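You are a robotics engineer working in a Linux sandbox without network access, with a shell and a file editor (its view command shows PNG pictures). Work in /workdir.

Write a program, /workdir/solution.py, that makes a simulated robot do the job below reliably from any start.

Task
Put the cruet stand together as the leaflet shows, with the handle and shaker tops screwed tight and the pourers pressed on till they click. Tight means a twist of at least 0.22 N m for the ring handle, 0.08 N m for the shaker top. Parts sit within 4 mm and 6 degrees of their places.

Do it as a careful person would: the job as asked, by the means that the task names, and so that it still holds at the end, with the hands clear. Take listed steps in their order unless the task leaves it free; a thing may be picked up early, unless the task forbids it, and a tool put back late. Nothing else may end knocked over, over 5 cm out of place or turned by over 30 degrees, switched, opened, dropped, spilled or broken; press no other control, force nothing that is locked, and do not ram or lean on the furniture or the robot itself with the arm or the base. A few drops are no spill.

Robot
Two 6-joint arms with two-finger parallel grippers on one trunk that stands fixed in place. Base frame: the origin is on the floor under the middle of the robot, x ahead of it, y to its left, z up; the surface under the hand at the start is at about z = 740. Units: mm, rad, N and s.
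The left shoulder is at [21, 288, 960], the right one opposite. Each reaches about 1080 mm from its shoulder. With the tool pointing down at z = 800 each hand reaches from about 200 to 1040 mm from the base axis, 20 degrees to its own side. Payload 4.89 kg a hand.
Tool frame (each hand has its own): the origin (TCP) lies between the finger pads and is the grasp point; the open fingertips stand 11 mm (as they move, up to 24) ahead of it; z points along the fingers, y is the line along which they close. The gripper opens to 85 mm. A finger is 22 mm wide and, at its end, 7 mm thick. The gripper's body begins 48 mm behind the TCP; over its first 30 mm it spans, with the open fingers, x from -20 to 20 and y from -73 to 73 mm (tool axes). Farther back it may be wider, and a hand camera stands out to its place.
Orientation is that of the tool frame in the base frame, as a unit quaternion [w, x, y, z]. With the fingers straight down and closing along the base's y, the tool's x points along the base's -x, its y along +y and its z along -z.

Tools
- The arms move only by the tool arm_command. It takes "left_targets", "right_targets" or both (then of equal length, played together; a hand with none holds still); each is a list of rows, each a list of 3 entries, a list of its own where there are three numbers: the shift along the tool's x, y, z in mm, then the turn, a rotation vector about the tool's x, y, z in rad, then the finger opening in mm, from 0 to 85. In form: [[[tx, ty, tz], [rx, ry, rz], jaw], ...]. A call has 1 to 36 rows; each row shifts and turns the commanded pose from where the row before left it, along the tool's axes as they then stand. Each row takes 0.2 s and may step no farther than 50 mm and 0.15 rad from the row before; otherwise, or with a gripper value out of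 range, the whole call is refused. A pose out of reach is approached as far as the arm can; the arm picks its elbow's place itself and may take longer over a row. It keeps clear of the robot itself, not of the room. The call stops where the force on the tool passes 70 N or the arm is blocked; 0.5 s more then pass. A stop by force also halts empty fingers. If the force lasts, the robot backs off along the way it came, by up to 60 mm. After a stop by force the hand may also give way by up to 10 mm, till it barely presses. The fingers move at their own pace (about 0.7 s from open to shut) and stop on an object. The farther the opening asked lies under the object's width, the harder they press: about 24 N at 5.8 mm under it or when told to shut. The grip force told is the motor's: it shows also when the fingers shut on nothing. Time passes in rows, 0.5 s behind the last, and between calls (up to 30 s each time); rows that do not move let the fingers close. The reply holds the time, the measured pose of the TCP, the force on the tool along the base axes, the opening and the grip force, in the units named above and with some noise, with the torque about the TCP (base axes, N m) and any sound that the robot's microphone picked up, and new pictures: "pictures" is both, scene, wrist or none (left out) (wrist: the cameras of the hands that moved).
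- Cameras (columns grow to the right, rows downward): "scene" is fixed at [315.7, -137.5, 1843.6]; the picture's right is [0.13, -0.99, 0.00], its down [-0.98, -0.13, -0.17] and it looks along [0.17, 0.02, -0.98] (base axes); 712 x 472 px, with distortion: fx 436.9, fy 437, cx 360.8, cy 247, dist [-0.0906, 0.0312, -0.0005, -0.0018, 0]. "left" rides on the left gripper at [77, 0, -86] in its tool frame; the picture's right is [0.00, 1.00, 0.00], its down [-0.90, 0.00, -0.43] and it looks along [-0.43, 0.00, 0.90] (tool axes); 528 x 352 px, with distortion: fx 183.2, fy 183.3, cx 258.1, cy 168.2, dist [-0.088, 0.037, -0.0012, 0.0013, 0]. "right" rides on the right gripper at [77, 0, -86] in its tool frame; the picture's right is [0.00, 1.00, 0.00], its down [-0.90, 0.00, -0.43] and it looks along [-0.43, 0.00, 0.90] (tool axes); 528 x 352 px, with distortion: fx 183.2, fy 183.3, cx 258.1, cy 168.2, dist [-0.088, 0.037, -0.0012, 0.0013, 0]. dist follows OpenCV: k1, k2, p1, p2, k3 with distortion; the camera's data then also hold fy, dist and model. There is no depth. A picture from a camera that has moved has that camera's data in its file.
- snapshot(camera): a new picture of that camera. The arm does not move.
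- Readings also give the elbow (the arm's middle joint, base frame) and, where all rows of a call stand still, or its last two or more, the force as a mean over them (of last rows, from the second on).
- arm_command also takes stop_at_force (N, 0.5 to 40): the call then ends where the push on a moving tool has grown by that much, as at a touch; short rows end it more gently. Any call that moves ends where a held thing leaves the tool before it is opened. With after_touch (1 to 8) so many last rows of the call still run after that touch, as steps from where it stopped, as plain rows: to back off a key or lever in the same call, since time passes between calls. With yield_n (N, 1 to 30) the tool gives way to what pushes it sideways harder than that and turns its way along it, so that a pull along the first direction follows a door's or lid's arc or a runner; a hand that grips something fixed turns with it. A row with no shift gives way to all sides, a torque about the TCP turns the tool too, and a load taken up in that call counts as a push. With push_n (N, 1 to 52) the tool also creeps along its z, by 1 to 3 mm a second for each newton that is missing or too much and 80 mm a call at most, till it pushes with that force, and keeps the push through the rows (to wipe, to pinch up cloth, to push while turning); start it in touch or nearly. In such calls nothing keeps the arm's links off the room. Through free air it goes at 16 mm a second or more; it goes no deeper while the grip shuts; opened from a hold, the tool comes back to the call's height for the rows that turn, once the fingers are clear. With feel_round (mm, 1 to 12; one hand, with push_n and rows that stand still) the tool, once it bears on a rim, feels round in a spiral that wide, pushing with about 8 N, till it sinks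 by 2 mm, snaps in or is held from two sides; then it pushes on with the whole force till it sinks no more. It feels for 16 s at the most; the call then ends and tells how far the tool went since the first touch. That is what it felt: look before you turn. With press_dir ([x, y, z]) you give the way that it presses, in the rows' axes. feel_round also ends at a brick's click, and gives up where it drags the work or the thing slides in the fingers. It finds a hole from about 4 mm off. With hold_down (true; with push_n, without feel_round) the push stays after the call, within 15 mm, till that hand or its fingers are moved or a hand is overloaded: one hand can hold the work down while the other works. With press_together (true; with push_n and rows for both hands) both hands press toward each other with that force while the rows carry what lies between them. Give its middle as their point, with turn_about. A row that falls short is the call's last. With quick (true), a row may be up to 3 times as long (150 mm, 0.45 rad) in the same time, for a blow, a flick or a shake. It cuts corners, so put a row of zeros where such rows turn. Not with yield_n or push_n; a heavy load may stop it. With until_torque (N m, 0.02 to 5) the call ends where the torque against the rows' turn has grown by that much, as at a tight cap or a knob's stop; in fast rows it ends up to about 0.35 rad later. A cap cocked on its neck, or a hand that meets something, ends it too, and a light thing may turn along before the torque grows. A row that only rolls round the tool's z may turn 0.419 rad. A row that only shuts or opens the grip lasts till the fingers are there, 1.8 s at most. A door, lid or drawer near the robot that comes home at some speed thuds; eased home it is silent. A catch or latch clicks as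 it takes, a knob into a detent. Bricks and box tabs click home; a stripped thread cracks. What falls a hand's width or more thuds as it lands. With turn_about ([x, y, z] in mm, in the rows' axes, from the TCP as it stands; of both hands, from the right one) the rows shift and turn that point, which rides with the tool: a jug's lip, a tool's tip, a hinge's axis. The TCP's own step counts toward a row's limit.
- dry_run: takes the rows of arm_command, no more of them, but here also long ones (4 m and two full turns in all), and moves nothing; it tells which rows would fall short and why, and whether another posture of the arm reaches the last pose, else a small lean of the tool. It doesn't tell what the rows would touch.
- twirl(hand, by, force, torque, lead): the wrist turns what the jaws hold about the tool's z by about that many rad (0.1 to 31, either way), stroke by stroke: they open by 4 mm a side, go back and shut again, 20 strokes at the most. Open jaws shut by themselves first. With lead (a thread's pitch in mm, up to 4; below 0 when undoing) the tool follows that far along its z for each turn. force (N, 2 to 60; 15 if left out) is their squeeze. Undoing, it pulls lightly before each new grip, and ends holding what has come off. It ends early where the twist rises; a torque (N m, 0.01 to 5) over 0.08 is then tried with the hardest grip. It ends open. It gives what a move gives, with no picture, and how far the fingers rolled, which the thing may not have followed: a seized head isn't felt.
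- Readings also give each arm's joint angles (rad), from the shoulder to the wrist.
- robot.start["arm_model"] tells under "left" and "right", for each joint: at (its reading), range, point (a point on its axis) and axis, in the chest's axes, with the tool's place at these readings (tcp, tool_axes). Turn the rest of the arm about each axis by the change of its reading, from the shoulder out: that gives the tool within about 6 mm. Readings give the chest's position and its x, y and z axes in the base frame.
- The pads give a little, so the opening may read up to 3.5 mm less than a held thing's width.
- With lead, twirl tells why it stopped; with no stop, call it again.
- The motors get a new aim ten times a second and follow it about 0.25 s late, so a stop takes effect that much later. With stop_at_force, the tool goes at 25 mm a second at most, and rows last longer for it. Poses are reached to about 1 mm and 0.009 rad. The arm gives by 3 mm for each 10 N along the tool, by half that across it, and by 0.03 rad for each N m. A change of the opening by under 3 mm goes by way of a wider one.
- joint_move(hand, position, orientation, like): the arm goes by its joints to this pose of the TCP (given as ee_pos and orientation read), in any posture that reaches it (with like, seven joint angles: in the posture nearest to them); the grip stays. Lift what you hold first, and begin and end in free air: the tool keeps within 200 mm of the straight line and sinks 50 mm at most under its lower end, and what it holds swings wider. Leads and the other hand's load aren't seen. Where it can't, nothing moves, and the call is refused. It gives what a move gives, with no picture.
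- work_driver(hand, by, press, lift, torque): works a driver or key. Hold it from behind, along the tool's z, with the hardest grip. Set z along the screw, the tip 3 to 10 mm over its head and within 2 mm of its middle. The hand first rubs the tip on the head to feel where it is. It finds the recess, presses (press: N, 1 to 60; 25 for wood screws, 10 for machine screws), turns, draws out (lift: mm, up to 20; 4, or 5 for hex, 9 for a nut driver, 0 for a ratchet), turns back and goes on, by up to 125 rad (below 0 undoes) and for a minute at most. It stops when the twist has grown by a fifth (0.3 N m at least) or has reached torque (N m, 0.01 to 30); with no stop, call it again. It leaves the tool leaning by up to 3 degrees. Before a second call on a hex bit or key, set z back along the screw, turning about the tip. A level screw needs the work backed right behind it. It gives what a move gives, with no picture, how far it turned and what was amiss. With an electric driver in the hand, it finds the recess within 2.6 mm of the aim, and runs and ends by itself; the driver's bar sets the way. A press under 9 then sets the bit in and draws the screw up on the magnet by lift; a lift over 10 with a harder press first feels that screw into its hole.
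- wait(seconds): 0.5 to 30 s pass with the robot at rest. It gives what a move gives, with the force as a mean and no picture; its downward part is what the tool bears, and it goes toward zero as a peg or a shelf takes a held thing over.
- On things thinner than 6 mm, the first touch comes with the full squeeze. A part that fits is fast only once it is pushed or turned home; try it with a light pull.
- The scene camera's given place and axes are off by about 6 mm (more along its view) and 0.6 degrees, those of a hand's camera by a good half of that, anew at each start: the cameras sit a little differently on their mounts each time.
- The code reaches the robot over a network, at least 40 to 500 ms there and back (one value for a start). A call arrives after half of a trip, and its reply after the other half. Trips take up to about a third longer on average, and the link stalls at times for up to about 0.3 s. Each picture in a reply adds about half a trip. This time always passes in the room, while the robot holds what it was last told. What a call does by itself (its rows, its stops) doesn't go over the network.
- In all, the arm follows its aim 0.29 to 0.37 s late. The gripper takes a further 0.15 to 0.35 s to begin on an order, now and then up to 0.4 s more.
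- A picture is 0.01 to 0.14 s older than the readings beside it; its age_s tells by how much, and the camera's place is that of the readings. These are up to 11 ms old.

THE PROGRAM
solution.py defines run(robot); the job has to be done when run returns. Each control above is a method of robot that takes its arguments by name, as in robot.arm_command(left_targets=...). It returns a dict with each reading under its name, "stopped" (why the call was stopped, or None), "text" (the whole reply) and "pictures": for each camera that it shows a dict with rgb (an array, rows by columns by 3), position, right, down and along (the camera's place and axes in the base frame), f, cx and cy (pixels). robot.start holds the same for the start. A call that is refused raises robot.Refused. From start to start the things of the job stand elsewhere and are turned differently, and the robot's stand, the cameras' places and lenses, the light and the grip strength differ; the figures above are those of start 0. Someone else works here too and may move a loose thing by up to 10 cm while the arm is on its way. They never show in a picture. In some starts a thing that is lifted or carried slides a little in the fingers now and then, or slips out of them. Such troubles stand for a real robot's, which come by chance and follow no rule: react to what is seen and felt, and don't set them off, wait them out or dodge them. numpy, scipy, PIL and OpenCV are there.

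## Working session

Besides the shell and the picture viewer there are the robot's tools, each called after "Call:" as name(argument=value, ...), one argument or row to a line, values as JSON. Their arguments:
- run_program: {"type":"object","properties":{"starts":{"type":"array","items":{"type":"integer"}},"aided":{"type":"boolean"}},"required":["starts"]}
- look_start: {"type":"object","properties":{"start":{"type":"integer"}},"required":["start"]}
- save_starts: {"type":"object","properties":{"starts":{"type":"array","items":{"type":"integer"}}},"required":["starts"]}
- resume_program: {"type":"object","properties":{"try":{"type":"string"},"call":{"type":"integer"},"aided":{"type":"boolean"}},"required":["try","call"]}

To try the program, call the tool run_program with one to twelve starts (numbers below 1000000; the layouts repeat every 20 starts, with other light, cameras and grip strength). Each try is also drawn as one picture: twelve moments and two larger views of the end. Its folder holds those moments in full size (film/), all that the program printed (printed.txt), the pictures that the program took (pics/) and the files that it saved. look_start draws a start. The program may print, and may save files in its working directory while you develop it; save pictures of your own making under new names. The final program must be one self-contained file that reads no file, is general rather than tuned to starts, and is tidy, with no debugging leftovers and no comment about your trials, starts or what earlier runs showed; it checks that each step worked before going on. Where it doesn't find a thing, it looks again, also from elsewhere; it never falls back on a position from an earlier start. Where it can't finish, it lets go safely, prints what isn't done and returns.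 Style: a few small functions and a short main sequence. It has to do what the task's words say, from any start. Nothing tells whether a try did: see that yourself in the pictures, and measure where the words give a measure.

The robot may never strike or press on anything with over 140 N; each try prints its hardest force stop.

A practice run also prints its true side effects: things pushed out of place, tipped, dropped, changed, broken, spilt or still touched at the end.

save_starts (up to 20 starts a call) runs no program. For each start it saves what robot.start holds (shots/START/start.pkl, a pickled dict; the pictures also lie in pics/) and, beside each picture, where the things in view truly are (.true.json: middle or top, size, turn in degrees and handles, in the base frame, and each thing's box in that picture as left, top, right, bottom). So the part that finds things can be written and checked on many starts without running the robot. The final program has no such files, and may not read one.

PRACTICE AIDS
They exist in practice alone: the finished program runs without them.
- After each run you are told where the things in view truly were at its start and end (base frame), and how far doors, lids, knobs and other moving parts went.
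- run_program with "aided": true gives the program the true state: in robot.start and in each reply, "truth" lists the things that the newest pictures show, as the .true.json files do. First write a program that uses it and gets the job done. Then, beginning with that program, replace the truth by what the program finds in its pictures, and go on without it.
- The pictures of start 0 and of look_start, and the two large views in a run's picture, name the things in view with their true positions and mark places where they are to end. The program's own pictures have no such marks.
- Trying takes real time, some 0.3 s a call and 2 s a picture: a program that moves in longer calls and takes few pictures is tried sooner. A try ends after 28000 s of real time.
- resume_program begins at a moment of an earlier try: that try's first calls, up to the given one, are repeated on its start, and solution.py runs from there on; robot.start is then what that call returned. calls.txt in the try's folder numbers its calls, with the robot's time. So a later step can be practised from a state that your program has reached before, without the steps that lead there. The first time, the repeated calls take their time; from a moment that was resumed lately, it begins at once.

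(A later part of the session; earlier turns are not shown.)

```bash
cd /workdir; cat src/10_head.py src/20_shapes.py src/25_arm.py
```

```text
"""Puts the cruet stand together as its leaflet shows.

The hand cameras are calibrated on the leaflet, the parts are found by fitting their outlines to several
pictures, and each part is then picked, checked in the hand, lowered by feel, fastened and checked in its place.
Lengths are in mm, angles in rad, forces in N; a pose is a 4 x 4 matrix.
"""
from collections import Counter
from contextlib import suppress
from copy import copy
from dataclasses import dataclass
from functools import lru_cache
from itertools import combinations, islice, product

import cv2
import numpy as np
from scipy.optimize import least_squares, linprog
from scipy.spatial.transform import Rotation

TABLE = 740.0
MAT = 9.0
X, Y, Z = np.eye(3)
DEG = np.pi / 180


class Trouble(Exception):
    """A step did not go as planned."""


# ---------------------------------------------------------------------------------------------- poses

def turn(vector):
    return Rotation.from_rotvec(vector).as_matrix()


def turn_vector(axes):
    return Rotation.from_matrix(axes).as_rotvec()


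def pose(place=(0, 0, 0), axes=np.eye(3)):
    T = np.eye(4)
    T[:3, :3], T[:3, 3] = axes, place
    return T


def spin(angle):
    return pose(axes=turn(Z * angle))


def shifted(T, by):
    return pose(T[:3, 3] + by, T[:3, :3])


def apply(T, points):
    return (np.reshape(points, (-1, 3)) @ T[:3, :3].T + T[:3, 3]).reshape(np.shape(points))


def inverse(T):
    return pose(-T[:3, 3] @ T[:3, :3], T[:3, :3].T)


def length(v):
    return np.sqrt(np.einsum("...i,...i", v, v))


def unit(v):
    return v / np.maximum(length(v), 1e-9)[..., None]


def wrap(angle):
    return (angle + np.pi) % (2 * np.pi) - np.pi


def swing(a, b):
    """The turn vector of the least turn that takes direction a to direction b."""
    across = np.cross(a, b)
    return unit(across) * np.arctan2(length(across), a @ b)


def lean_of(T):
    return np.arccos(np.clip(T[2, 2], -1, 1))


def upright(T, about):
    return pose(apply(T, about), turn(swing(T[:3, 2], Z)) @ T[:3, :3]) @ pose(-about)


def standing(T, place):
    """The upright pose at a place with the heading of T."""
    return pose(place, upright(T, 0 * Z)[:3, :3])


def angle_between(A, B):
    return length(turn_vector(A[:3, :3].T @ B[:3, :3]))
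# --------------------------------------------------------------------------------------------- shapes

class Lathe:
    """A solid of revolution, given by its section as (radius, height) corners, counter-clockwise."""
    CELL = 0.25

    def __init__(self, section, place=(0, 0, 0), axes=np.eye(3)):
        self.T = pose(place, axes)
        a = np.array(section, float)
        side = np.roll(a, -1, 0) - a
        normal = unit(side[:, ::-1] * [1, -1])
        real = a[:, 0] + a[:, 0] + side[:, 0] > 0
        self.low, self.high = np.array([0, a[:, 1].min() - 8]), a.max(0) + 8
        cells = np.stack(np.meshgrid(*map(np.arange, self.low, self.high + 1, [self.CELL] * 2), indexing="ij"), -1)
        to = cells[:, :, None] - a[real]
        along = np.clip((to * side[real]).sum(-1) / length(side[real]) ** 2, 0, 1)
        inside = cv2.fillPoly(np.zeros(cells.shape[:2], np.uint8),
                              [np.int32((a - self.low)[:, ::-1] / self.CELL)], 1)
        self.field = length(to - along[..., None] * side[real]).min(-1) * (1 - 2.0 * inside)
        self.flanks = np.array([[*(a[i] + side[i] * (k + 0.5) / n), *normal[i]] for i in np.flatnonzero(real)
                                for n in [int(length(side[i]) / 3) + 1] for k in range(n) if abs(normal[i, 0]) > 0.05])
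        corners = []
        for (r, z), before, after in zip(a, np.roll(normal, 1, 0), normal):
            t = np.linspace(0, 2 * np.pi, max(14, int(r * 1.8)), endpoint=False) + z
            out = np.c_[np.cos(t), np.sin(t), 0 * t]
            if r > 0:
                corners.append([out * r + Z * z, np.cross(Z, out)] + [out * n[0] + Z * n[1] for n in (before, after)])
        self.corners = [np.concatenate(c) for c in zip(*corners)]

    def distance(self, points):
        r, z = np.sqrt(points[..., 0] ** 2 + points[..., 1] ** 2), points[..., 2]
        near_r, near_z = np.minimum(r, self.high[0]), np.minimum(np.maximum(z, self.low[1]), self.high[1])
        near = self.field[np.int32(near_r / self.CELL + 0.5), np.int32((near_z - self.low[1]) / self.CELL + 0.5)]
        beyond = np.sqrt((r - near_r) ** 2 + (z - near_z) ** 2)
        return np.where(beyond > 0, np.sqrt((near - 8) ** 2 + (beyond + 8) ** 2), near)

    def grazing(self, eye):
        """Points where the eye's rays graze the flanks, and the normals there."""
        r, z, nr, nz = self.flanks.T
        cosine = (r - nz * (eye[2] - z) / nr) / max(np.hypot(*eye[:2]), 1e-6)
        r, z, nr, nz, cosine = (np.tile(v[abs(cosine) < 0.98], 2) for v in (r, z, nr, nz, cosine))
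        t = np.arctan2(eye[1], eye[0]) + np.arccos(cosine) * np.repeat([1, -1], len(r) // 2)
        return np.c_[r * np.cos(t), r * np.sin(t), z], np.c_[nr * np.cos(t), nr * np.sin(t), nz]


class Slab:
    """A plate with rounded corners, about the middle of its underside."""

    def __init__(self, size, rounding=0.5, place=(0, 0, 0), axes=np.eye(3)):
        self.T = pose(place, axes)
        self.core, self.rounding, self.height = np.array(size[:2]) / 2 - rounding, rounding, size[2]
        rim, out = [], []
        for quarter in range(4):
            t = (quarter + np.linspace(0, 1, int(rounding / 2) + 2)) * np.pi / 2
            a, b = (self.core * np.sign([np.cos(u), np.sin(u)]) for u in t.mean() + [0, np.pi / 2])
            n = int(length(b - a) / 4) + 2
            normals = np.c_[np.cos(t), np.sin(t)][list(range(1, len(t) - 1)) + [-1] * n]
            rim += list(np.vstack([np.tile(a, (len(t) - 2, 1)), np.linspace(a, b, n)]) + rounding * normals)
            out += list(normals)
        rim, out = np.pad(rim, ((0, 0), (0, 1))), np.pad(out, ((0, 0), (0, 1)))
        up = np.tile(Z, (len(rim), 1))
        self.corners = [np.vstack(pair) for pair in
                        ((rim, rim + Z * self.height), [np.cross(Z, out)] * 2, (-up, out), (out, up))]

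    def distance(self, points):
        def box(a, b):
            return np.sqrt(np.maximum(a, 0) ** 2 + np.maximum(b, 0) ** 2) + np.minimum(np.maximum(a, b), 0)

        side = box(abs(points[..., 0]) - self.core[0], abs(points[..., 1]) - self.core[1]) - self.rounding
        return box(side, abs(points[..., 2] - self.height / 2) - self.height / 2)

    def grazing(self, eye):
        return np.zeros((0, 3)), np.zeros((0, 3))


class Shape:
    """A union of solids, with the headings and leans (degrees) to try it in and how sharp its edges look."""

    def __init__(self, *solids, headings=(0,), falls=(), sharpness=0.6):
        self.solids, self.headings, self.falls, self.sharpness = solids, headings, falls, sharpness
        self.points = np.vstack([apply(s.T, s.corners[0]) for s in solids])
        self.middle = (self.points.min(0) + self.points.max(0)) / 2
        self.half = self.points.max(0) - self.middle
        self.reach = length(self.points - self.middle).max()
        self.height, self.girth = self.points[:, 2].max(), length(self.points[:, :2]).max()

    def distance(self, points):
        return np.min([s.distance(apply(inverse(s.T), points)) for s in self.solids], 0)

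    def edges(self, eye):
        """Points on the edges that face the eye, and the outward direction across each edge as it is seen."""
        points, normals = [], []
        for solid in self.solids:
            local = apply(inverse(solid.T), eye)
            p, tangent, before, after = solid.corners
            facing = np.array([((local - p) * n).sum(1) > 0 for n in (before, after)])
            sharp = (before * after).sum(1) < 0.7
            convex = (np.cross(before, after) * tangent).sum(1) < 0
            keep = np.where(facing[0] == facing[1], facing[0] & sharp, convex)
            across = unit(np.cross(tangent, local - p))
            across *= np.where((across * (before + after)).sum(1) < 0, -1, 1)[:, None]
            graze, normal = solid.grazing(local)
            points.append(apply(solid.T, np.vstack([p[keep], graze])))
            normals.append(np.vstack([across[keep], normal]) @ solid.T[:3, :3].T)
        return np.vstack(points), np.vstack(normals)


def tube(inner, outer, low, high, x=0.0, y=0.0):
    return Lathe([(inner, low), (outer, low), (outer, high), (inner, high)], (x, y, 0))


def torus(radius, thickness, place, axes=np.eye(3)):
    t = np.arange(10) * np.pi / 5
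    return Lathe(np.c_[radius + thickness * np.cos(t), thickness * np.sin(t)], place, axes)


def cup(inner, outer, height):
    return Lathe([(0, 0), (outer, 0), (outer, height), (inner, height), (inner, 4), (0, 4)])


def post(x, y, thick, thin, height):
    return Lathe([(0, DECK), (thick, DECK), (thick, SHELF), (thin, SHELF), (thin, height), (0, height)], (x, y, 0))


# The stand, in the frame of its base: x along it, y toward the back, z up from the table.
DECK, SHELF = 20.0, 48.0
BAR_Y, BACK_Y, POT_Y, SHAKER_Y = -3.3, 24.3, -29.8, -26.0
POST_X, CRUET_X, SHAKER_X = 94.0, 52.0, 66.0

BASE = Shape(Slab((205.5, 125, DECK - 0.8), 20), post(0, BACK_Y, 6.5, 2.9, 153),
             *[post(s * POST_X, BAR_Y, 5, 2.5, 56.5) for s in (-1, 1)],
             *[torus(28.8, 1.3, (s * CRUET_X, BACK_Y, DECK + 0.8)) for s in (-1, 1)],
             headings=range(0, 360, 10))
GALLERY = Shape(Slab((176, 4, 8), place=(0, BAR_Y, 0)), Slab((4, 19, 8), place=(0, BAR_Y + 11, 0)),
                tube(4.2, 8.5, 0, 10, 0, BACK_Y), tube(22.2, 25, 0, 8, 0, POT_Y),
                *[tube(*size, s * x, y) for s in (-1, 1) for size, x, y in (
                    ((3.7, 7, 0, 10), POST_X, BAR_Y), ((24.2, 27, 0, 8), CRUET_X, BACK_Y),
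                    ((18.2, 21, 0, 8), SHAKER_X, SHAKER_Y))], headings=range(0, 360, 8), sharpness=0.53)
COASTER = Shape(tube(0, 26.5, 0, 9), falls=(15,), sharpness=0.53)
STEM = Shape(tube(3.7, 9, 0, 85), falls=(90,))
HANDLE = Shape(Lathe([(0, 0), (12, 0), (12, 11), (10, 15), (6, 18), (0, 19)]),
               torus(19, 3, (0, 0, 34), turn(X * np.pi / 2)), headings=range(0, 180, 20), falls=(102,), sharpness=0.5)
POT = Shape(cup(17.5, 21, 54), falls=(22, 90, 180))
LINER = Shape(cup(13.5, 16.5, 64), falls=(22, 90, 180))
LID = Shape(Lathe([(0, 8), (17.3, 8), (17.3, 0), (21, 0), (21, 12), (14, 15), (5, 16.5), (7, 24.5), (4, 28), (0, 28)]),
            falls=(20, 100, 135))
SHAKER = Shape(Lathe([(0, 0), (17, 0), (17, 62), (14.2, 62), (14.2, 70), (11, 70), (11, 4), (0, 4)]),
               falls=(22, 90, 180))
TOP = Shape(Lathe([(0, 8), (14.8, 8), (14.8, 0), (17.5, 0), (17.5, 11), (13, 13.3), (7, 14.6), (0, 15)]),
            falls=(20, 90, 180), sharpness=0.5)
CRUET = Shape(Lathe([(0, 0), (23, 0), (23, 60), (22.3, 65), (20.5, 70), (18, 75), (14.8, 80), (12, 85), (12, 90),
                     (9, 90), (9, 102), (6.5, 102), (6.5, 80), (0, 80)]), falls=(22, 90))
POURER = Shape(Lathe([(0, 10), (9.8, 10), (9.8, 0), (13.5, 0), (13.5, 14), (4, 17), (2.5, 40), (0, 40)]),
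               falls=(20, 90, 108))
BOARD = Shape(Slab((280, 230, MAT), 15), headings=range(0, 180, 5), sharpness=0.72)
# The leaflet's printed card, and the same with the space that its stand takes.
CARD = Shape(Slab((420, 300, 1), 1, (0, 156, 0)))
LEAFLET = Shape(Slab((425, 314, 7), 1, (0, 153, -5)), Slab((396, 314, 120), 1, (0, 153, -120)))


@dataclass(eq=False)
class Thing:
    """Something in the room, with its pose once that is known and the places where a close look did not show it."""
    name: str
    shape: Shape
    colour: str = None
    T: np.ndarray = None
    refuted: tuple = ()

    @property
    def middle(self):
        return apply(self.T, self.shape.middle)

    @property
    def points(self):
        return apply(self.T, self.shape.points)

    @property
    def bounds(self):
        spread = abs(self.T[:3, :3]) @ self.shape.half
        return self.middle - spread, self.middle + spread

    def distance(self, points):
        return self.shape.distance(apply(inverse(self.T), points))


def laden(thing, load):
    """A thing and what stands on it, as one."""
    solids = list(thing.shape.solids)
    for other in load:
        for solid in map(copy, other.shape.solids):
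            solid.T = inverse(thing.T) @ other.T @ solid.T
            solids.append(solid)
    return Thing(thing.name, Shape(*solids, headings=thing.shape.headings), thing.colour, thing.T) if load else thing


def clearance(things, points, limit=60.0):
    """How far each point is from the things, up to a limit."""
    free = np.zeros(points.shape[:-1]) + limit
    x, y, z = np.moveaxis(points, -1, 0)
    for thing in things:
        low, high = thing.bounds
        near = (z < high[2] + free) & (x > low[0] - free) & (x < high[0] + free) & (y > low[1] - free) \
            & (y < high[1] + free) | (free < 0)
        if near.any():
            free[near] = np.minimum(free[near], thing.distance(points[near]))
    return free


# ---------------------------------------------------------------------------------- the hand and the arm

DOWN = np.diag([-1.0, 1.0, -1.0])


def tip_reach(opening):
    """How far the fingertips stand ahead of the tool's origin."""
    return np.interp(opening, [0, 18, 30, 44, 60, 85], [24.2, 24, 23.5, 22, 19, 11])


def beads(a, b, radius, widths=(0,)):
    """Rows of balls (x, y, z, radius) from a to b, side by side along x."""
    n = int(length(np.subtract(b, a)) / radius / 1.2) + 2
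    return [[*(p + X * x), radius] for p in np.linspace(a, b, n) for x in widths]


@lru_cache(None)
def hand_balls(opening):
    """The gripper as balls in the tool frame, and the same for its camera and the box opposite that."""
    y, tip = opening / 2, tip_reach(opening)
    knee = (0, np.interp(opening, [0, 85], [55, 63]), np.interp(opening, [0, 85], [-64, -87]))
    finger = np.array(
        beads((0, y + 3.5, tip - 3), (0, y + 3.5, tip - 36), 3.6, (-8, -2.7, 2.7, 8))
        + beads((0, y + 8, tip - 14), (0, y + 10, tip - 38), 4.5, (-3.5, 3.5))
        + beads((0, y + 7.5, tip - 45), (0, 13, -77), 6.5, (-13, 0, 13))
        + beads((0, y + 12, tip - 45), (0, y + 24, tip - 51), 7, (-7, 7))
        + beads((0, y + 24, tip - 51), knee, 7, (-7, 7)) + beads(knee, (0, 31, -83), 8, (-6, 6)))
    rim = [[28 * np.cos(t), 28 * np.sin(t), -110, 10.5] for t in np.arange(16) * np.pi / 8]
    palm = (beads((0, -14, -56), (0, 14, -56), 8, (-12, 0, 12)) + beads((0, -20, -72), (0, 20, -72), 14, (-7, 7))
            + beads((0, -26, -92), (0, 26, -92), 15, (-6, 6)) + rim + beads((0, 0, -135), (0, 0, -250), 40))
    box = beads((-43, -13, -88), (-43, 13, -88), 6.5, (-6.5, 6.5)) + beads((-43, -7, -104), (-43, 7, -104), 15)
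    camera = [[83, 0, -100, 21]] + beads((68, 0, -108), (40, 0, -122), 8)
    return np.vstack([finger, finger * [1, -1, 1, 1], palm]), np.array(box + camera)


def shoulder(sign):
    return np.array([60, sign * 420, 960])


def wrist_axes(place, way, sign):
    """The axes of the elbow and of the middle wrist joint for a tool at a place that points a given way."""
    out = (place - 242 * way - shoulder(sign))[:2]
    heading = np.arctan2(out[1], out[0]) + sign * np.arcsin(134 / max(length(out), 134))
    left = np.array([-np.sin(heading), np.cos(heading), 0])
    return left, unit(np.cross(way, left))


def aimed(place, way, roll, sign):
    """The pose of a tool whose last joint stands at a given roll."""
    axis = wrist_axes(place, way, sign)[1]
    return pose(place, np.c_[-axis, np.cross(axis, way), way]) @ spin(roll)


def rolled(T, roll, sign):
    return aimed(T[:3, 3], T[:3, 2], roll, sign)


def roll_of(T, sign):
    axis = wrist_axes(T[:3, 3], T[:3, 2], sign)[1]
    return np.arctan2(axis @ T[:3, 1], -axis @ T[:3, 0])


def arm_balls(T, sign):
    """The wrist and forearm as balls for a pose of the tool, or None where that arm does not reach it."""
    left, axis = wrist_axes(T[:3, 3], T[:3, 2], sign)
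    start, wrist = shoulder(sign), apply(T, -242 * Z)
    end = wrist - 100 * axis + sign * 134 * left
    reach = length(end - start)
    if length((wrist - start)[:2]) < 290 or not 250 < reach < 806 or abs(roll_of(T, sign)) > 2.82 \
            or abs(T[:3, 2] @ left) > 0.85 or T[2, 2] > -0.2:
        return None
    along = (reach ** 2 + 425 ** 2 - 392 ** 2) / (2 * reach)
    way = unit(end - start)
    elbow = start + along * way + np.sqrt(425 ** 2 - along ** 2) * np.cross(way, left)
    joints = [wrist, wrist - 50 * axis, wrist - 100 * axis, wrist - 100 * axis + sign * 67 * left]
    return np.c_[np.vstack([joints, np.linspace(end, elbow, 7)]), np.full(11, 58)]


def path(A, B, sign, step):
    """Poses from A, not included, to B that a row can take and that keep the last joint within its range."""
    a, b = (np.r_[T[:3, 3], swing(-Z, T[:3, 2]), roll_of(T, sign)] for T in (A, B))
    count = int(length((b - a)[:3]) / step) + 1
    while True:
        poses = [aimed(v[:3], -turn(v[3:6])[:, 2], v[6], sign) for v in np.linspace(a, b, count + 1)]
        most = max(map(angle_between, poses, poses[1:]))
        if most < 0.145:
            return poses[1:]
        count = int(count * most / 0.14) + 1
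        if count > 150:
            raise Trouble("the wrist cannot turn that way")
```

```bash
cd /workdir; cat src/30_views.py src/40_calib.py src/45_find.py
```

```text
# ------------------------------------------------------------------------------------------- pictures

WOOD = np.array([186, 146, 96])
# Redness, yellowness and brightness of each colour once the table is scaled to WOOD, and how much they vary.
COLOURS = {
    "wood": ((0.22, 0.48, 4.9), (0.06, 0.13, 0.6)), "slate": ((0, 0.01, 4.8), (0.04, 0.05, 0.35)),
    "marble": ((0.04, 0.1, 5.4), (0.05, 0.07, 0.3)), "steel": ((0.04, 0.08, 5), (0.07, 0.12, 0.6)),
    "cork": ((0.26, 0.54, 5.1), (0.04, 0.06, 0.3)), "walnut": ((0.27, 0.56, 4.45), (0.08, 0.13, 0.35)),
    "white": ((0.07, 0.12, 5.2), (0.06, 0.1, 0.35)), "black": ((0.08, 0.12, 3.7), (0.13, 0.25, 0.6)),
    "red": ((0.8, 0.55, 4.45), (0.25, 0.25, 0.5)), "green": ((-0.25, 0.47, 4.5), (0.16, 0.22, 0.5)),
    "yellow": ((0.25, 1.3, 4.8), (0.12, 0.45, 0.6)), "blue": ((0.05, -0.6, 4.2), (0.2, 0.45, 0.6))}


def read(image, pixels):
    """The image's values at pixels of any shape."""
    flat = np.float32(pixels.reshape(-1, 2))
    rows = np.resize(flat, (len(flat) // 256 + 1, 256, 2))
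    values = cv2.remap(image, rows, None, cv2.INTER_LINEAR, borderMode=cv2.BORDER_REPLICATE)
    return values.reshape(-1, *image.shape[2:])[:len(flat)].reshape(pixels.shape[:-1] + image.shape[2:])


def blur(image, sigma):
    return cv2.GaussianBlur(image, (0, 0), sigma)


def likeness(tints, colour):
    """From 1 where a tint is that colour down to 0."""
    mean, spread = COLOURS[colour]
    return 1 / (1 + (length((tints - mean) / spread) / 1.5) ** 4)


def telltale(tints, colour):
    """Below one where tints speak against white, black or blue, which glossy sides make much alike."""
    light, blue = np.median(tints[:, 2]) - 4.6, -0.2 - np.percentile(tints[:, 1], 30)
    return np.interp({"white": light, "black": min(-light, -blue), "blue": blue}.get(colour, 0), [-0.15, 0], [0.3, 1])


def edge_field(lab):
    """Edge strength from 0 to 1 times the cosine and sine of twice the direction across the edge."""
    dx, dy = (cv2.Sobel(lab, -1, *order, scale=1 / 8) * np.float32([1, 1.3, 1.3]) for order in ((1, 0), (0, 1)))
    field = np.dstack([(dx * dx - dy * dy).sum(2), 2 * (dx * dy).sum(2)]) / (0.035 * lab[..., :1] + 1.5) ** 2
    return field / (1 + length(field))[..., None]


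class View:
    """A picture from a hand camera, with the tool's pose, the camera's mount on it and its colour gains."""

    def __init__(self, picture, tool, opening, mount, gain=1.0):
        self.picture, self.tool, self.opening = picture, tool, opening
        self.rgb, self.warp = picture["rgb"], np.array(picture["dist"], float)
        self.lens = np.array([[picture["f"], 0, picture["cx"]], [0, picture["fy"], picture["cy"]], [0, 0, 1]])
        self.lab = blur(cv2.cvtColor(np.float32(self.rgb / 255), cv2.COLOR_RGB2Lab), 0.6)
        red, green, blue = np.log(np.float32(self.rgb * gain + 12)).transpose(2, 0, 1)
        self.tint = np.dstack([red - green, (red + green) / 2 - blue, (red + green + blue) / 3])
        self.T = tool @ mount
        self.eye = self.T[:3, 3]
        self.open = self.mask(opening)
        self.plain = np.ones_like(self.open)
        self.field = edge_field(self.lab) * self.open[..., None]

    def project(self, points):
        p = np.float32(self.T[:3, :3].T @ points.reshape(-1, 3).T - (self.eye @ self.T[:3, :3])[:, None])
        x, y = np.minimum(np.maximum(p[:2] / np.maximum(p[2], 1e-3), -2.5), 2.5)
        (k1, k2, p1, p2), ((fx, _, cx), (_, fy, cy)) = self.warp[:4].tolist(), self.lens[:2].tolist()
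        r = x * x + y * y
        grow = 1 + r * (k1 + k2 * r) + 2 * (p1 * y + p2 * x)
        pixels = np.stack([(x * grow + p2 * r) * fx + cx, (y * grow + p1 * r) * fy + cy], -1)
        return pixels.reshape(points.shape[:-1] + (2,))

    def rays(self, pixels):
        """Directions in the camera's own axes."""
        flat = cv2.undistortPointsIter(np.float64(pixels).reshape(-1, 1, 2), self.lens, self.warp, None, None,
                                       (cv2.TERM_CRITERIA_COUNT, 12, 0))[:, 0]
        return unit(np.c_[flat, np.ones(len(flat))])

    def cover(self, mask, points):
        """Clears the part of a mask that the points span."""
        points = points[unit(points - self.eye) @ self.T[:3, 2] > 0.1]
        if len(points):
            cv2.fillConvexPoly(mask, cv2.convexHull(np.int32(np.rint(self.project(points)))), 0)

    def mask(self, opening):
        """One where the picture shows the room, zero on the gripper and along the border."""
        mask = np.pad(np.ones(np.subtract(self.rgb.shape[:2], 6), np.uint8), 3)
        balls = hand_balls(round(opening))[0]
        t = np.arange(12)[:, None] * np.pi / 6
        for middle, radius in zip(apply(self.tool, balls[:, :3]), balls[:, 3]):
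            ray = unit(middle - self.eye)
            side = unit(np.cross(ray, self.T[:3, 0]))
            if ray @ self.T[:3, 2] > 0.2:
                self.cover(mask, middle + (radius * 1.1 + 1) * (side * np.cos(t) + np.cross(ray, side) * np.sin(t)))
        return mask

    def shows(self, points):
        return read(self.open, self.project(points)) > 0

    def pixel_size(self, points):
        return length(points - self.eye) / self.lens[0, 0]

    def edge_match(self, field, points, across, shifts=0):
        """How well an edge field bears out an edge through each point, from -1 to 1."""
        along = np.cross(across, unit(points - self.eye))
        x, y = unit(self.project(points + along) - self.project(points - along)).T
        return (read(field, self.project(points + shifts)) * np.c_[y * y - x * x, -2 * x * y]).sum(-1)


SIGHT = np.r_[1.5:20:1.5, 20:60:2.5, 60:150:4]


def seen_edges(shape, T, view, others=(), most=1500):
    """The edges of a shape that a view shows, not counting those hidden by itself or by other things."""
    eye = apply(inverse(T), view.eye)
    points, across = shape.edges(eye)
    free = np.flatnonzero(view.shows(apply(T, points)))
    free = free[::len(free) // most + 1]
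    points, across = points[free], across[free]
    lines = (points + 0.4 * across)[:, None] + unit(eye - points)[:, None] * SIGHT[SIGHT < 2 * shape.reach, None]
    free = shape.distance(lines).min(1) > -0.15
    points, across = apply(T, points[free]), across[free] @ T[:3, :3].T
    lines = points[:, None] + unit(view.eye - points)[:, None] * SIGHT[1:, None]
    free = clearance(others, lines, 1.0).min(1) > -0.15
    return points[free], across[free]


def contrast(view, points, across, offsets):
    """How strongly the colour changes across edges, from 0 to 1, at offsets given in pixels."""
    step = across * view.pixel_size(points)[:, None]
    middle = view.project(points)
    pixels = middle[:, None] + (view.project(points + step) - middle)[:, None] * offsets[:, None]
    half = (view.project(points + step * 0.6) - middle)[:, None]
    a, b = read(view.lab, pixels - half), read(view.lab, pixels + half)
    change = length((a - b) * [1, 1.3, 1.3]) / (0.02 * (a[..., 0] + b[..., 0]) + 2)
    return change / (1 + change)


def fit(shape, T, views, others=(), slack=(5, 5, 5, 0.1, 0.1, 0.1), reaches=(3, 2, 1.3, 1), frame=None):
    """Moves a pose till the shape's edges lie on those in the views. The slack tells how freely it may move along
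    and turn about the axes of a frame; without one, those of the room at the shape's middle."""
    free = np.kron(np.eye(2), np.eye(3) if frame is None else frame[:3, :3]) * slack
    offsets, moved = np.arange(-7, 7.1, 0.5), np.zeros(6)
    for reach in reaches:
        middle, rows, strength = apply(T, shape.middle) if frame is None else frame[:3, 3], [], []
        for view in views:
            points, across = seen_edges(shape, T, view, others)
            rows.append(np.c_[across, np.cross(points - middle, across)] @ free / view.pixel_size(points)[:, None])
            strength.append(contrast(view, points, across, offsets))
        rows, strength = np.vstack(rows), np.vstack(strength)
        left, centre, right = strength[:, :-2], strength[:, 1:-1], strength[:, 2:]
        peak = (centre >= left) & (centre > right)
        where = offsets[1:-1] + peak * 0.25 * (left - right) / np.minimum(left - 2 * centre + right, -1e-6)
        step = np.zeros(6)
        for _ in range(6):
            belief = peak * centre ** 2 * np.exp(-0.5 * ((where - (rows @ step)[:, None]) / reach) ** 2)
            weight = belief.sum(1) / (belief.sum(1) + 0.1)
            aim = (belief * where).sum(1) / (belief.sum(1) + 1e-9)
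            pull = rows.T * weight * 0.3 / reach ** 2
            step = np.linalg.solve(pull @ rows + np.eye(6), pull @ aim - moved)
        moved += step
        change = free @ step
        T = pose(middle + change[:3], turn(change[3:])) @ pose(-middle) @ T
    return T
# ---------------------------------------------------------------------------- calibrating, and the room

def match_features(views):
    """For every feature that two views share: the views' numbers and the rays in the cameras' axes."""
    sift, found, pairs = cv2.SIFT_create(contrastThreshold=0.015, enable_precise_upscale=True), [], []
    for view in views:
        grey = cv2.cvtColor(view.rgb, cv2.COLOR_RGB2GRAY)
        keys = [k for k in sift.detect(grey, cv2.erode(view.open, np.ones((15, 15)))) if k.size < 7]
        if len(keys) > 5:
            keys, looks = sift.compute(grey, keys)
            found.append((views.index(view), view.rays([k.pt for k in keys]), looks))
    for (a, rays_a, looks_a), (b, rays_b, looks_b) in combinations(found, 2):
        for best, second in cv2.BFMatcher().knnMatch(looks_a, looks_b, k=2):
            if best.distance < 0.72 * second.distance:
                pairs.append((a, b, rays_a[best.queryIdx], rays_b[best.trainIdx]))
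    if len(pairs) < 100:
        raise Trouble("the pictures show too little to calibrate a camera")
    return [np.array(column) for column in zip(*pairs)]


PADS = Shape(*[Slab((22, 37.5, 7), 1, (0, y, -7.75), turn(X * np.pi / 2)) for y in (49.5, -42.5)])
PAD_MIDDLE = (0.17, -0.7)


def find_pads(views, mount):
    """Where the point between the open finger pads lies in the camera's frame."""
    views = [View(view.picture, np.eye(4), view.opening, mount) for view in views[:5]]
    for view in views:
        view.open[:] = 0
        view.open[:int(view.project(np.array([11, 46, -20]))[1])] = 1
    T = fit(PADS, np.eye(4), views, slack=(5, 5, 5, 0, 0, 0), reaches=(3, 2, 1.3, 1, 0.7, 0.7))
    return apply(inverse(mount), T[:3, 3])


def calibrate(views, told):
    """The camera mount with which the rays of shared features meet, and the points where they meet."""
    a, b, ray_a, ray_b = match_features(views)
    tools = np.array([view.tool for view in views])
    share = (np.bincount(a * len(views) + b)[a * len(views) + b] / 25 + 1) ** -0.5

    def mount(x):
        return told @ pose(x[:3], turn(x[3:] * DEG))

    def crossings(x):
        T = tools @ mount(x)
        u, v = (np.einsum("nij,nj->ni", T[k, :3, :3], ray) for k, ray in ((a, ray_a), (b, ray_b)))
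        gap, normal = T[b, :3, 3] - T[a, :3, 3], np.cross(u, v)
        miss = (gap * normal).sum(1) / np.hypot(length(np.cross(gap, u)), length(np.cross(gap, v)))
        depth = (np.cross(gap, v) * normal).sum(1) / length(normal) ** 2
        return miss * views[0].lens[0, 0], T[a, :3, 3] + u * depth[:, None], length(normal)

    def errors(x, scale, pads):
        anchor = [] if pads is None else (apply(mount(x), pads)[1:] - PAD_MIDDLE) / 0.15
        return np.r_[np.arctan(crossings(x)[0] / scale) * share * scale / 0.2, x / np.repeat([4, 0.3], 3), anchor]

    x = np.zeros(6)
    for scale in (2, 0.7, 0.3):
        pads = find_pads(views, mount(x)) if scale < 0.5 else None
        x = least_squares(errors, x, args=(scale, pads)).x
    miss, points, angle = crossings(x)
    return mount(x), points[(abs(miss) < 0.6) & (angle > 0.15)]


def find_leaflet(views, points):
    """The leaflet's pose: in the steep plane on which most features lie, where the views show its edges."""
    points = points[(points[:, 2] > TABLE + 25) & (points[:, 2] < TABLE + 300)]
    trios = points[np.random.default_rng(0).integers(len(points), size=(400, 3))]
    normals = unit(np.cross(trios[:, 1] - trios[:, 0], trios[:, 2] - trios[:, 0]))
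    on = abs(points @ normals.T - (trios[:, 0] * normals).sum(1)) < 4
    points = points[on[:, np.argmax(on.sum(0) * (abs(normals[:, 2]) < 0.8) * length(normals))]]
    normal = np.linalg.svd(points - points.mean(0), full_matrices=False)[2][2]
    normal *= -np.sign(normal[0])
    along = unit(np.cross(Z, normal))
    up = np.cross(normal, along)
    low, high = np.percentile(points @ along, [0.5, 99.5])
    foot = points.mean(0) + along * ((low + high) / 2 - points.mean(0) @ along)
    foot += up * (TABLE - foot[2]) / up[2]
    T, shifts = pose(foot, np.c_[along, up, normal]), np.arange(-50, 50)[:, None, None] * along
    match = sum(view.edge_match(view.field, *seen_edges(CARD, T, view), shifts).sum(1) for view in views)
    return shifted(T, shifts[match.argmax(), 0])


def floor_grid(low, high, step, z):
    return np.stack(np.meshgrid(*map(np.arange, low, high, [step] * 2), [z], indexing="ij"), -1)[:, :, 0]


def colour_gain(views):
    """The gains that bring the table, the yellower half of what lies below the camera, to its usual colour."""
    grid = floor_grid((300, -350), (950, 550), 10, TABLE)
    seen = np.vstack([read(view.rgb, view.project(grid))[view.shows(grid) & (length(grid - view.eye) < 500)]
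                      for view in views])
    yellow = (seen[:, 0] + 12.0) / (seen[:, 2] + 12.0)
    return WOOD / np.median(seen[yellow > np.median(yellow)], 0)


def floor_map(views, grid, value):
    """The mean over the views of value(view, pixels) on a grid in the room; near views count most."""
    total, weights = 0, 0.03
    for view in views:
        pixels = view.project(grid)
        weight = read(view.open, pixels) * (250 / np.maximum(length(grid - view.eye), 200)) ** 3
        total, weights = total + weight * value(view, pixels), weights + weight
    return total / weights


def find_table(views):
    """The lowest and the highest x and y of the table top."""
    grid = floor_grid((150, -900), (1300, 1000), 5, TABLE)
    wood = floor_map(views, grid, lambda view, pixels: likeness(read(view.tint, pixels), "wood")) > 0.5
    x, y = grid[wood.sum(1) > 25, 0, 0], grid[0, wood.sum(0) > 25, 1]
    return np.array([[x.min(), y.min()], [x.max(), y.max()]])


# -------------------------------------------------------------------------------------- finding things

def nearest_views(views, point, count):
    useful = [view for view in views if view.shows(point[None])[0] and 110 < length(view.eye - point) < 650]
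    return sorted(useful, key=lambda view: length(view.eye - point))[:count]


def rests(shape, fallen):
    """Turns in which a shape may be at rest: standing, or else leaning or lying."""
    if fallen:
        return [turn(Z * heading) @ turn(X * lean * DEG) for lean in shape.falls
                for heading in np.linspace(0, 2 * np.pi, 8 if lean < 45 else 18 if lean < 180 else 1, endpoint=False)]
    return [turn(Z * heading * DEG) for heading in shape.headings]


def likely_spots(thing, views, fields, grid, allowed, heights, radius):
    """The places where a thing's colour and edges that belong to nothing else come together, best first."""
    def mean(value):
        return allowed * sum(floor_map(views, grid + Z * z, value) for z in heights)

    size = max(radius / 3, 6) / length(grid[1, 0] - grid[0, 0])
    hope = blur(mean(lambda view, pixels: likeness(read(view.tint, pixels), thing.colour)), size)
    if thing.shape not in (BOARD, BASE):
        edges = mean(lambda view, pixels: length(read(fields[view], pixels)) * (0.2 + 0.8 * read(view.plain, pixels)))
        hope *= blur(edges, 1.5 * size) ** 2
    peaks = (hope == cv2.dilate(hope, np.ones((7, 7)))) & allowed & (hope > 0)
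    return grid[peaks][np.argsort(-hope[peaks])]


def scan(shape, turns, spot, views, fields, radius):
    """Tries a shape in each turn at many places round a spot; gives the best score and pose of each turn."""
    step = np.clip(radius / 14.5, 2.5, 6)
    soft = [blur(fields[view], step / 2.2) for view in views]
    shifts = np.vstack([floor_grid((-7 * step,) * 2, (7.1 * step,) * 2, step, z).reshape(-1, 3)
                        for z in ((0, MAT) if step < 4 else (MAT / 2,))])
    for axes in turns:
        T = pose([*(spot - axes @ shape.middle)[:2], spot[2] - (shape.points @ axes[2]).min()], axes)
        score = np.zeros(len(shifts))
        for view, field in zip(views, soft):
            points, across = seen_edges(shape, T, view, most=80)
            score += view.edge_match(field, points, across, shifts[:, None]).sum(1) / (len(points) + 8)
        yield score.max() / max(len(views), 2.5), shifted(T, shifts[score.argmax()])


def merit(thing, T, views, others, fields=None):
    """About one where the views show a thing's edges and colour at a pose, and how many edges they can show."""
    edge, tints = [], [np.zeros((1, 3))]
    for view in views:
        points, across = seen_edges(thing.shape, T, view, others)
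        edge += list(view.edge_match(view.field if fields is None else fields[view], points, across))
        tints.append(read(view.tint, view.project(points - across * 2.5 * view.pixel_size(points)[:, None])))
    count, tints = len(edge) + 10, np.vstack(tints)
    match = min(1.0, likeness(tints, thing.colour).sum() / count / 0.35) ** 0.5 * telltale(tints, thing.colour)
    return sum(edge) / count / thing.shape.sharpness * match, len(edge)


def flipped(shape, T):
    return T @ pose(shape.middle, turn(X * np.pi)) @ pose(-shape.middle)


def hollowness(shape, T, views):
    """Above zero where near views show an inner edge and a dark inside at the mouth of a cup."""
    t = np.arange(36) * np.pi / 18
    mouth, ring = apply(T, Z * shape.height), np.c_[np.cos(t), np.sin(t), 0 * t] @ T[:3, :3].T
    lip, total = mouth + (shape.girth - 3.3) * ring, 0.0
    for view in views:
        facing = unit(view.eye - mouth) @ T[:3, 2]
        if facing > 0.4 and view.shows(mouth[None])[0] and view.pixel_size(mouth) < 1.4:
            rim, inside = (np.median(read(view.tint, view.project(mouth + radius * ring))[:, 2])
                           for radius in (shape.girth - 2, shape.girth / 2.5))
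            total += view.edge_match(view.field, lip, ring).mean() - 0.6 * facing + 0.2 * (rim - inside - 0.38)
    return total


def right_way_round(thing, T, views, others):
    """A fitted pose, or the same end for end where the views speak for that."""
    def support(T):
        worth, count = merit(thing, T, views, others)
        if shape is TOP:
            return hollowness(TOP, flipped(TOP, T), views) if on_side else worth * (1 - 0.08 * T[2, 2])
        if shape in (POT, LINER):
            return hollowness(shape, T, views)
        return (worth - (0.5 if shape is SHAKER else 0.75)) * count

    shape, on_side = thing.shape, abs(T[2, 2]) < 0.5
    close = all(view.pixel_size(T[:3, 3]) < 1.4 for view in views)
    if shape in (POT, LINER, SHAKER) or shape is TOP and close or lean_of(T) > 1 and shape not in (STEM, TOP):
        return max(T, fit(shape, flipped(shape, T), views, others), key=support)
    return T


def explain(fields, things):
    """Takes the edges of these things out of the views' edge fields, and notes where the leaflet's print is."""
    for view in fields:
        keep = np.ones_like(view.open)
        for thing in things:
            if thing.colour is None:
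                view.cover(view.plain, thing.points)
            else:
                for pixel in np.int32(np.rint(view.project(seen_edges(thing.shape, thing.T, view)[0]))):
                    cv2.circle(keep, pixel, 2, 0, -1)
        fields[view] = fields[view] * keep[..., None]


def laid_flat(shape, T, boards):
    """The pose in which a flat thing lies, with its middle as low as the table and the boards let it."""
    T = upright(T, shape.middle)
    middle, feet = apply(T, shape.middle), apply(T, shape.points[shape.points[:, 2] < 0.1]) * (X + Y)
    ground = TABLE + MAT * (clearance(boards, feet + Z * (TABLE + MAT / 2)) < 0)
    slope_x, slope_y, z = linprog(Z, -(feet - middle * (X + Y) + Z), -ground, bounds=(None, None)).x
    return pose([*middle[:2], z + shape.middle[2]], turn([slope_y, -slope_x, 0]) @ T[:3, :3]) @ pose(-shape.middle)


def could_rest(points, others):
    """Whether a thing with these points neither floats nor sticks in the table or in another thing."""
    low, gaps = points[:, 2].min() - TABLE, clearance(others, points, 10.0)
    return low > -8 and (low < MAT + 8 or gaps.min() < 5) and np.mean(gaps < -2) < 0.05


def search(thing, views, others, fields, area, level=TABLE):
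    """The best merit and pose for a thing that rests at about a level within an area."""
    shape, grid, best = thing.shape, floor_grid(*area, 5, level), (0.0, None)
    solid = [other for other in others if other.shape is not BOARD or shape is BOARD]
    allowed = clearance(solid, grid + 12 * Z, 10.0) > 0
    if level > TABLE:
        allowed &= clearance(solid, grid, 30.0) < 30
    for fallen in (False, True)[:1 + bool(shape.falls)]:
        turns, tried, radius = rests(shape, fallen), [], shape.reach if fallen else shape.girth
        heights = [12] if fallen or shape.girth > 50 else np.arange(10, shape.height + 5, 25)
        spots = likely_spots(thing, views, fields, grid, allowed, heights, radius)[:3 + 60 // (len(turns) + 2)]
        for spot in spots:
            found = scan(shape, turns, spot, nearest_views(views, spot + 15 * Z, 4), fields, radius)
            tried += sorted(found, key=lambda pair: -pair[0])[:3]
        last = [thing.T] * (thing.T is not None and not fallen)
        for T in last + [T for _, T in sorted(tried, key=lambda pair: -pair[0])[:5]]:
            near = nearest_views(views, apply(T, shape.middle), 5)
            T = fit(shape, T, near, others, (6, 6, 4, 0.15, 0.15, 0.1), (3, 2, 2, 1.3, 1)) if near else T
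            middle = apply(T, shape.middle)
            if (np.clip(middle[:2], *area) == middle[:2]).all() and could_rest(apply(T, shape.points), solid):
                worth = merit(thing, T, near, others, fields)[0] * (1 - 0.08 * min(lean_of(T), 2))
                worth *= 0.75 ** sum(length(middle - place) < 25 for place in thing.refuted)
                best = max(best, (worth, T), key=lambda pair: pair[0])
            if best[0] > 0.85:
                return best
    return best
```

```bash
cd /workdir; cat src/50_plan.py src/60_hand.py
```

```text
# ----------------------------------------------------------------------------------------------- grips

@dataclass
class Grip:
    """A way to hold a part: the tool's pose in the part's frame, the width held, how much it is disliked,
    in how many even turns about the part's axis it can be had, and how much wider the fingers open to let go."""
    T: np.ndarray
    width: float
    cost: float = 0.0
    spins: int = 24
    spare: float = 9.0

    @property
    def release(self):
        return self.width + self.spare

    @property
    def straight(self):
        return self.T[2, 2] < -0.999


def grip_at(frame, width, tilt, depth):
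    """Holds the frame's origin this deep behind the fingertips, tilted about the line of closing."""
    return frame @ pose(axes=turn(Y * tilt * DEG) @ DOWN) @ pose(Z * (depth - tip_reach(width)))


def band_grips(width, top, heights, tilts=(0, 12, 25, 45, 60, 72), spins=24):
    """Grips across a round band that ends at a height, with the lowest corner of the fingers at given heights."""
    grips = []
    for (rank, height), tilt in product(enumerate(heights), sorted({s * t for t in tilts for s in (-1, 1)})):
        cos, sin = np.cos(tilt * DEG), max(abs(np.sin(tilt * DEG)), 1e-6)
        for depth in (8, 4)[:1 + (abs(tilt) > 30)]:
            middle = height + depth * cos + 11 * sin
            held = min(top, middle + min(27 / cos, 11 / sin)) - middle + min(depth / cos, 11 / sin)
            if held > 4:
                cost = abs(tilt) / 50 + 5 / held + 0.1 * rank + 0.2 * (depth < 8)
                grips.append(Grip(grip_at(pose(Z * middle), width, tilt, depth), width, cost, spins))
    return grips


def side_grips(width, height, cost=0.0):
    """Grips for a part that lies or is upside down, which serve only to lay it elsewhere."""
    return [Grip(grip_at(pose(Z * height), width, side * tilt, depth), width, cost + 0.3 * (depth < 7))
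            for tilt in (90, 110, 135, 150) for side in (-1, 1) for depth in (7, 3)]


def end_grips(shape):
    """Grips from end to end of a part that lies against something."""
    frame = pose(shape.middle, turn(X * np.pi / 2))
    return [Grip(grip_at(frame, shape.height, 0, depth), shape.height, 2.5 - depth / 5) for depth in (5, 0, -4)]


def gallery_grips():
    """One finger in the pot's ring and one in a cruet's, so that each bears on its ring with both edges."""
    grips = []
    for side, flip, tilt in product((-1, 1), (0, np.pi), (0, -6, 6, -12, 12, -16, 16)):
        along = unit(np.array([side * CRUET_X, BACK_Y - POT_Y, 0]))
        frame = pose([0, POT_Y, 6.5] + 36.3 * along, np.c_[np.cross(along, Z), along, Z]) @ spin(flip)
        grips.append(Grip(grip_at(frame, 34, tilt, 5.5 - abs(tilt) / 6.5), 34, abs(tilt) / 25, 1))
    return grips


def foot_grips(*ways):
    """Grips across the foot of a handle that lies on its ring, each given by its tilt, height and depth."""
    across = spin(np.pi / 2)
    return [Grip(grip_at(pose(Z * height) @ across, 24, side * tilt, depth - less), 24, 1.5 + less / 4, 2, 32)
            for tilt, height, depth in ways for side in (-1, 1) for less in (0, 3)]


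GRIPS = {
    COASTER: band_grips(53, 9, [1.4, 3.2], (0, 8)), GALLERY: gallery_grips(), STEM: band_grips(18, 85, [62, 35]),
    HANDLE: band_grips(24, 11, [1.2], (0, 12, 25), 2) + foot_grips((50, 0, 4), (60, 1.5, 5), (70, 2.5, 6.5))
    + [Grip(grip_at(pose(Z * 34), 6, tilt, 11), 6, 2.5 + abs(tilt) / 50, 2) for tilt in (0, -25, 25)],
    POT: band_grips(42, 54, [39, 15]), LINER: band_grips(33, 64, [52, 22]),
    LID: band_grips(14, 28, [18], (0, 12)) + band_grips(42, 12, [1.2], (12, 25, 45, 60, 72)),
    SHAKER: band_grips(34, 62, [42, 22]), TOP: band_grips(35, 11, [1.2]), CRUET: band_grips(46, 60, [42, 32]),
    POURER: band_grips(27, 14, [1.2])}
SIDE_GRIPS = {
    STEM: side_grips(18, 42), HANDLE: foot_grips((88, 3, 8.5), (103, 3, 7.5), (120, 2, 5), (135, 4, 3)),
    POT: side_grips(42, 20) + end_grips(POT), LINER: side_grips(33, 25) + end_grips(LINER), LID: side_grips(42, 5),
    SHAKER: side_grips(34, 25) + end_grips(SHAKER), TOP: side_grips(35, 5), POURER: side_grips(27, 7),
    CRUET: side_grips(46, 35) + side_grips(46, 14, 0.6)}


def least_gaps(things, balls):
    """For each thing, its least gap to any of the balls, up to 20."""
    points, radii = np.asfortranarray(balls[:, :3]), balls[:, 3].copy()
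    low, high = (points - radii[:, None]).min(0) - 20, (points + radii[:, None]).max(0) + 20
    return np.array([(clearance([thing], points, radii + 20) - radii).min() for thing in things
                     if (thing.bounds[0] < high).all() and (thing.bounds[1] > low).all()] + [20])


def placed_balls(T, opening, sign, rise=0.0):
    """The balls of hand and arm as the hand goes straight up from a pose, or None where that is out of reach."""
    arm = [arm_balls(shifted(T, Z * z), sign) for z in (0, rise)]
    if arm[0] is None or arm[1] is None:
        return None
    balls = np.vstack(hand_balls(round(opening)))
    balls = np.c_[apply(T, balls[:, :3]), balls[:, 3] + 2 * (balls[:, 3] > 6)]
    return np.vstack([balls + [0, 0, z, 0] for z in np.arange(0, rise + 60 if rise else 1, 14)] + arm)


def risk(T, opening, sign, things, rise=0.0):
    """How near hand and arm come to the things: infinite where they would touch one or do not reach."""
    balls = placed_balls(T, opening, sign, rise)
    if balls is None or (balls[:, 2] - balls[:, 3]).min() < TABLE:
        return np.inf
    gaps = least_gaps(things, balls)
    return np.inf if gaps.min() < 0.3 else np.exp(-gaps / 4).sum()


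def rise_clear(part, T, hold):
    """How far a hand must go up from holding a part at a pose for its fingertips to be over the part."""
    return apply(T, part.shape.points)[:, 2].max() - apply(T @ hold, 24 * Z)[2] + 20


@dataclass
class Plan:
    """Which hand takes a part, how, how far open, and in what attitude and at what heading it sets it down."""
    hand: object
    grip: Grip
    hold: np.ndarray
    opening: float
    attitude: np.ndarray
    twist: float = 0.0


def strain(T, sign):
    """A dislike for poses at the end of the arm's reach or of the wrist's roll."""
    return (length((apply(T, -242 * Z) - shoulder(sign))[:2]) / 900) ** 4 + 0.02 * roll_of(T, sign) ** 2


def grounded(T, grip, sign, things):
    """Whether the closed fingers would bear on the table, a board or the base."""
    ground = [thing for thing in things if thing.colour in ("wood", "slate", "marble")]
    return risk(T, grip.width, sign, ground) == np.inf


def best_pick(part, grip, sign, things):
    """The cost, the hold and the opening of the safest way to take a part with a grip."""
    options = [(np.inf, None, None)]
    level = np.arctan2(part.T[2, 1], part.T[2, 0]) if grip.spins > 2 else 0.0
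    for angle in level + np.linspace(0, 2 * np.pi, grip.spins, endpoint=False):
        hold = spin(angle) @ grip.T
        T = part.T @ hold
        if T[2, 2] < -0.45 and not grounded(T, grip, sign, things):
            for opening in (min(85, grip.width + 16), grip.width + 9):
                cost = risk(T, opening, sign, things + [part], rise_clear(part, part.T, hold))
                options.append((cost + strain(T, sign), hold, opening))
                if cost < 1.5:
                    break
    return min(options, key=lambda option: option[0])


def laid(part, hold, lean):
    """The pose over a spot in which a held part touches the table at a lean, with the fingers level."""
    about = hold[:3, 1] if abs(hold[2, 1]) < 0.5 else hold[:3, 0]
    axes = min((turn(about * side * lean) for side in (-1, 1)), key=lambda axes: axes[2] @ hold[:3, 2])
    return pose([*-(axes @ part.shape.middle)[:2], -(part.shape.points @ axes[2]).min()], axes)


def best_twist(plan, seat, things, drop, free=True):
    """The cost and the heading of the safest way to lower a part by some way to a seat."""
    options = [(np.inf, 0.0)]
    for twist in np.arange(24 if free else 1) * np.pi / 12:
        T, sign = seat @ spin(twist) @ plan.attitude @ plan.hold, plan.hand.sign
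        if not grounded(T, plan.grip, sign, things):
            options.append((risk(T, plan.grip.release, sign, things, drop) + strain(T, sign), twist))
    return min(options)


def plan_move(part, seat, hands, things, drop, grips, lean=0.0, free=True):
    """The best plan to put a part on a seat at a lean with one of the grips, or None; free is to any heading."""
    best, least = None, np.inf
    for grip, hand in product(sorted(grips, key=lambda grip: grip.cost), hands):
        cost = grip.cost + hand.shyness + 0.3 * sum((old.hand is hand) + (old.grip is grip) for old in part.tried)
        if cost + 0.8 < least:
            picking, hold, opening = best_pick(part, grip, hand.sign, things)
            if cost + picking + 0.3 < least:
                plan = Plan(hand, grip, hold, opening, laid(part, hold, lean) if lean else np.eye(4))
                placing, plan.twist = best_twist(plan, seat, things, drop, free)
                if cost + picking + placing < least:
                    best, least = plan, cost + picking + placing
    return best


# ----------------------------------------------------------------------------------------------- moving

CRUISE = 165
STILL = [0.0, 0.0, 0.0]


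class Hand:
    """One arm with its gripper and camera."""

    def __init__(self, robot, side):
        self.robot, self.side, self.sign = robot, side, 1 if side == "left" else -1
        self.jaw, self.gain, self.shyness, self.heard = 85.0, 1.0, 0.0, ""
        self.part = self.plan = None
        self.take(robot.start)
        camera = robot.start["pictures"][side]
        self.mount = inverse(self.T) @ pose(camera["position"], np.c_[camera["right"], camera["down"], camera["along"]])

    def take(self, reply):
        w, *xyz = reply[self.side + "_orientation"]
        self.T = pose(reply[self.side + "_ee_pos"], Rotation.from_quat([*xyz, w]).as_matrix())
        self.opening, self.moment = reply[self.side + "_opening"], np.array(reply[self.side + "_moment"])
        self.force = np.array(reply.get(self.side + "_mean force", reply[self.side + "_force"]))
        self.picture = reply["pictures"].get(self.side)
        self.heard += "".join(line for line in reply["text"].splitlines() if "heard" in line)

    @property
    def roll(self):
        return roll_of(self.T, self.sign)

    def holds(self):
        return self.part is not None and abs(self.opening - self.plan.grip.width) < 5

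    def send(self, rows, **options):
        """Plays rows of (shift, turn). Gives True where a limit that was asked for ended them."""
        for first in range(0, len(rows), 36):
            targets = [[list(shift), list(roll), self.jaw] for shift, roll in rows[first:first + 36]]
            reply = self.robot.arm_command(**{self.side + "_targets": targets}, **options)
            self.take(reply)
            why = reply["stopped"]
            if why and ("asked" in why or "feel_round" in options and "limit" not in why and self.holds()):
                return True
            if why and ("left the tool" not in why or self.part):
                raise Trouble(f"the {self.side} hand was stopped: {why}")
        return False

    def pause(self, rows=1, **options):
        return self.send([(STILL, STILL)] * rows, **options)

    def set_jaw(self, opening):
        self.jaw = float(opening)
        self.pause(2)

    def move(self, *goals, step=40, **options):
        poses = [self.T]
        for goal in goals:
            poses += path(poses[-1], goal, self.sign, step) + [goal] * (len(goals) > 1)
        steps = [inverse(a) @ b for a, b in zip(poses, poses[1:])]
        return self.send([(D[:3, 3], turn_vector(D[:3, :3])) for D in steps], **options)

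    def settle(self, goal, within=0.8):
        """Takes out what the arm missed a pose by. It overshoots small steps, so they are made short."""
        for _ in range(3):
            miss = inverse(self.T) @ goal
            shift, roll = miss[:3, 3], turn_vector(miss[:3, :3])
            if length(shift) > 15:
                raise Trouble(f"the {self.side} hand does not reach its place")
            if length(shift * [1, 1, 0.7]) < within and length(roll) < within / 60:
                return
            self.send([(shift - unit(shift) * min(0.6, length(shift) / 3), roll * 0.5 * (length(roll) > 0.008))])

    def twist(self, angle, step, **options):
        count = int(abs(angle) / step) + 1
        return self.send([(STILL, Z * angle / count)] * count, **options)

    def view(self):
        self.pause(pictures="wrist")
        return View(self.picture, self.T, self.opening, self.mount, self.gain)

    def balls(self, T):
        """The balls of hand, arm and load at a pose, or None where it is out of reach."""
        balls = placed_balls(T, self.opening, self.sign)
        if balls is None or self.part is None:
            return balls
        load = apply(T @ inverse(self.plan.hold), self.part.shape.points[::4])
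        return np.vstack([balls, np.c_[load, np.full(len(load), 2)]])

    def lifted(self, T, height):
        """The pose over T with hand and load at a height, drawn toward the shoulder where it is out of reach."""
        low = np.vstack(hand_balls(round(self.opening)))[:, :3]
        if self.part:
            low = np.vstack([low, apply(inverse(self.plan.hold), self.part.shape.points)])
        T = shifted(T, Z * max(0, TABLE + height - apply(T, low)[:, 2].min()))
        inward = unit((shoulder(self.sign) - T[:3, 3]) * [1, 1, 0])
        for back in range(0, 150, 15):
            if arm_balls(shifted(T, inward * back), self.sign) is not None:
                return shifted(T, inward * back)
        return T

    def way_clear(self, A, B, things, margin):
        if length((A - B)[:2, 3]) < 3 and angle_between(A, B) < 0.03:
            return True
        balls = [self.balls(T) for T in path(A, B, self.sign, 25)]
        return all(b is not None for b in balls) and least_gaps(things, np.vstack(balls)).min() > margin

    def travel(self, goal, things, within=1.5):
        """Goes up, across and down to a pose, as low as is safe."""
        for height, detour in product(range(CRUISE, 400, 35), (False, True)):
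            a, b = self.lifted(self.T, height), self.lifted(goal, height)
            via = [self.lifted(aimed([560, (a[1, 3] + b[1, 3]) / 2, a[2, 3]], -Z, 0, self.sign), height)] * detour
            corners = [self.T, a, *via, b, goal]
            margins = [0] + [8] * (1 + detour) + [0]
            if all(self.way_clear(A, B, things, m) for A, B, m in zip(corners, corners[1:], margins)):
                self.move(*corners[1:])
                return self.settle(goal, within)
        raise Trouble(f"there is no free way for the {self.side} hand")
```

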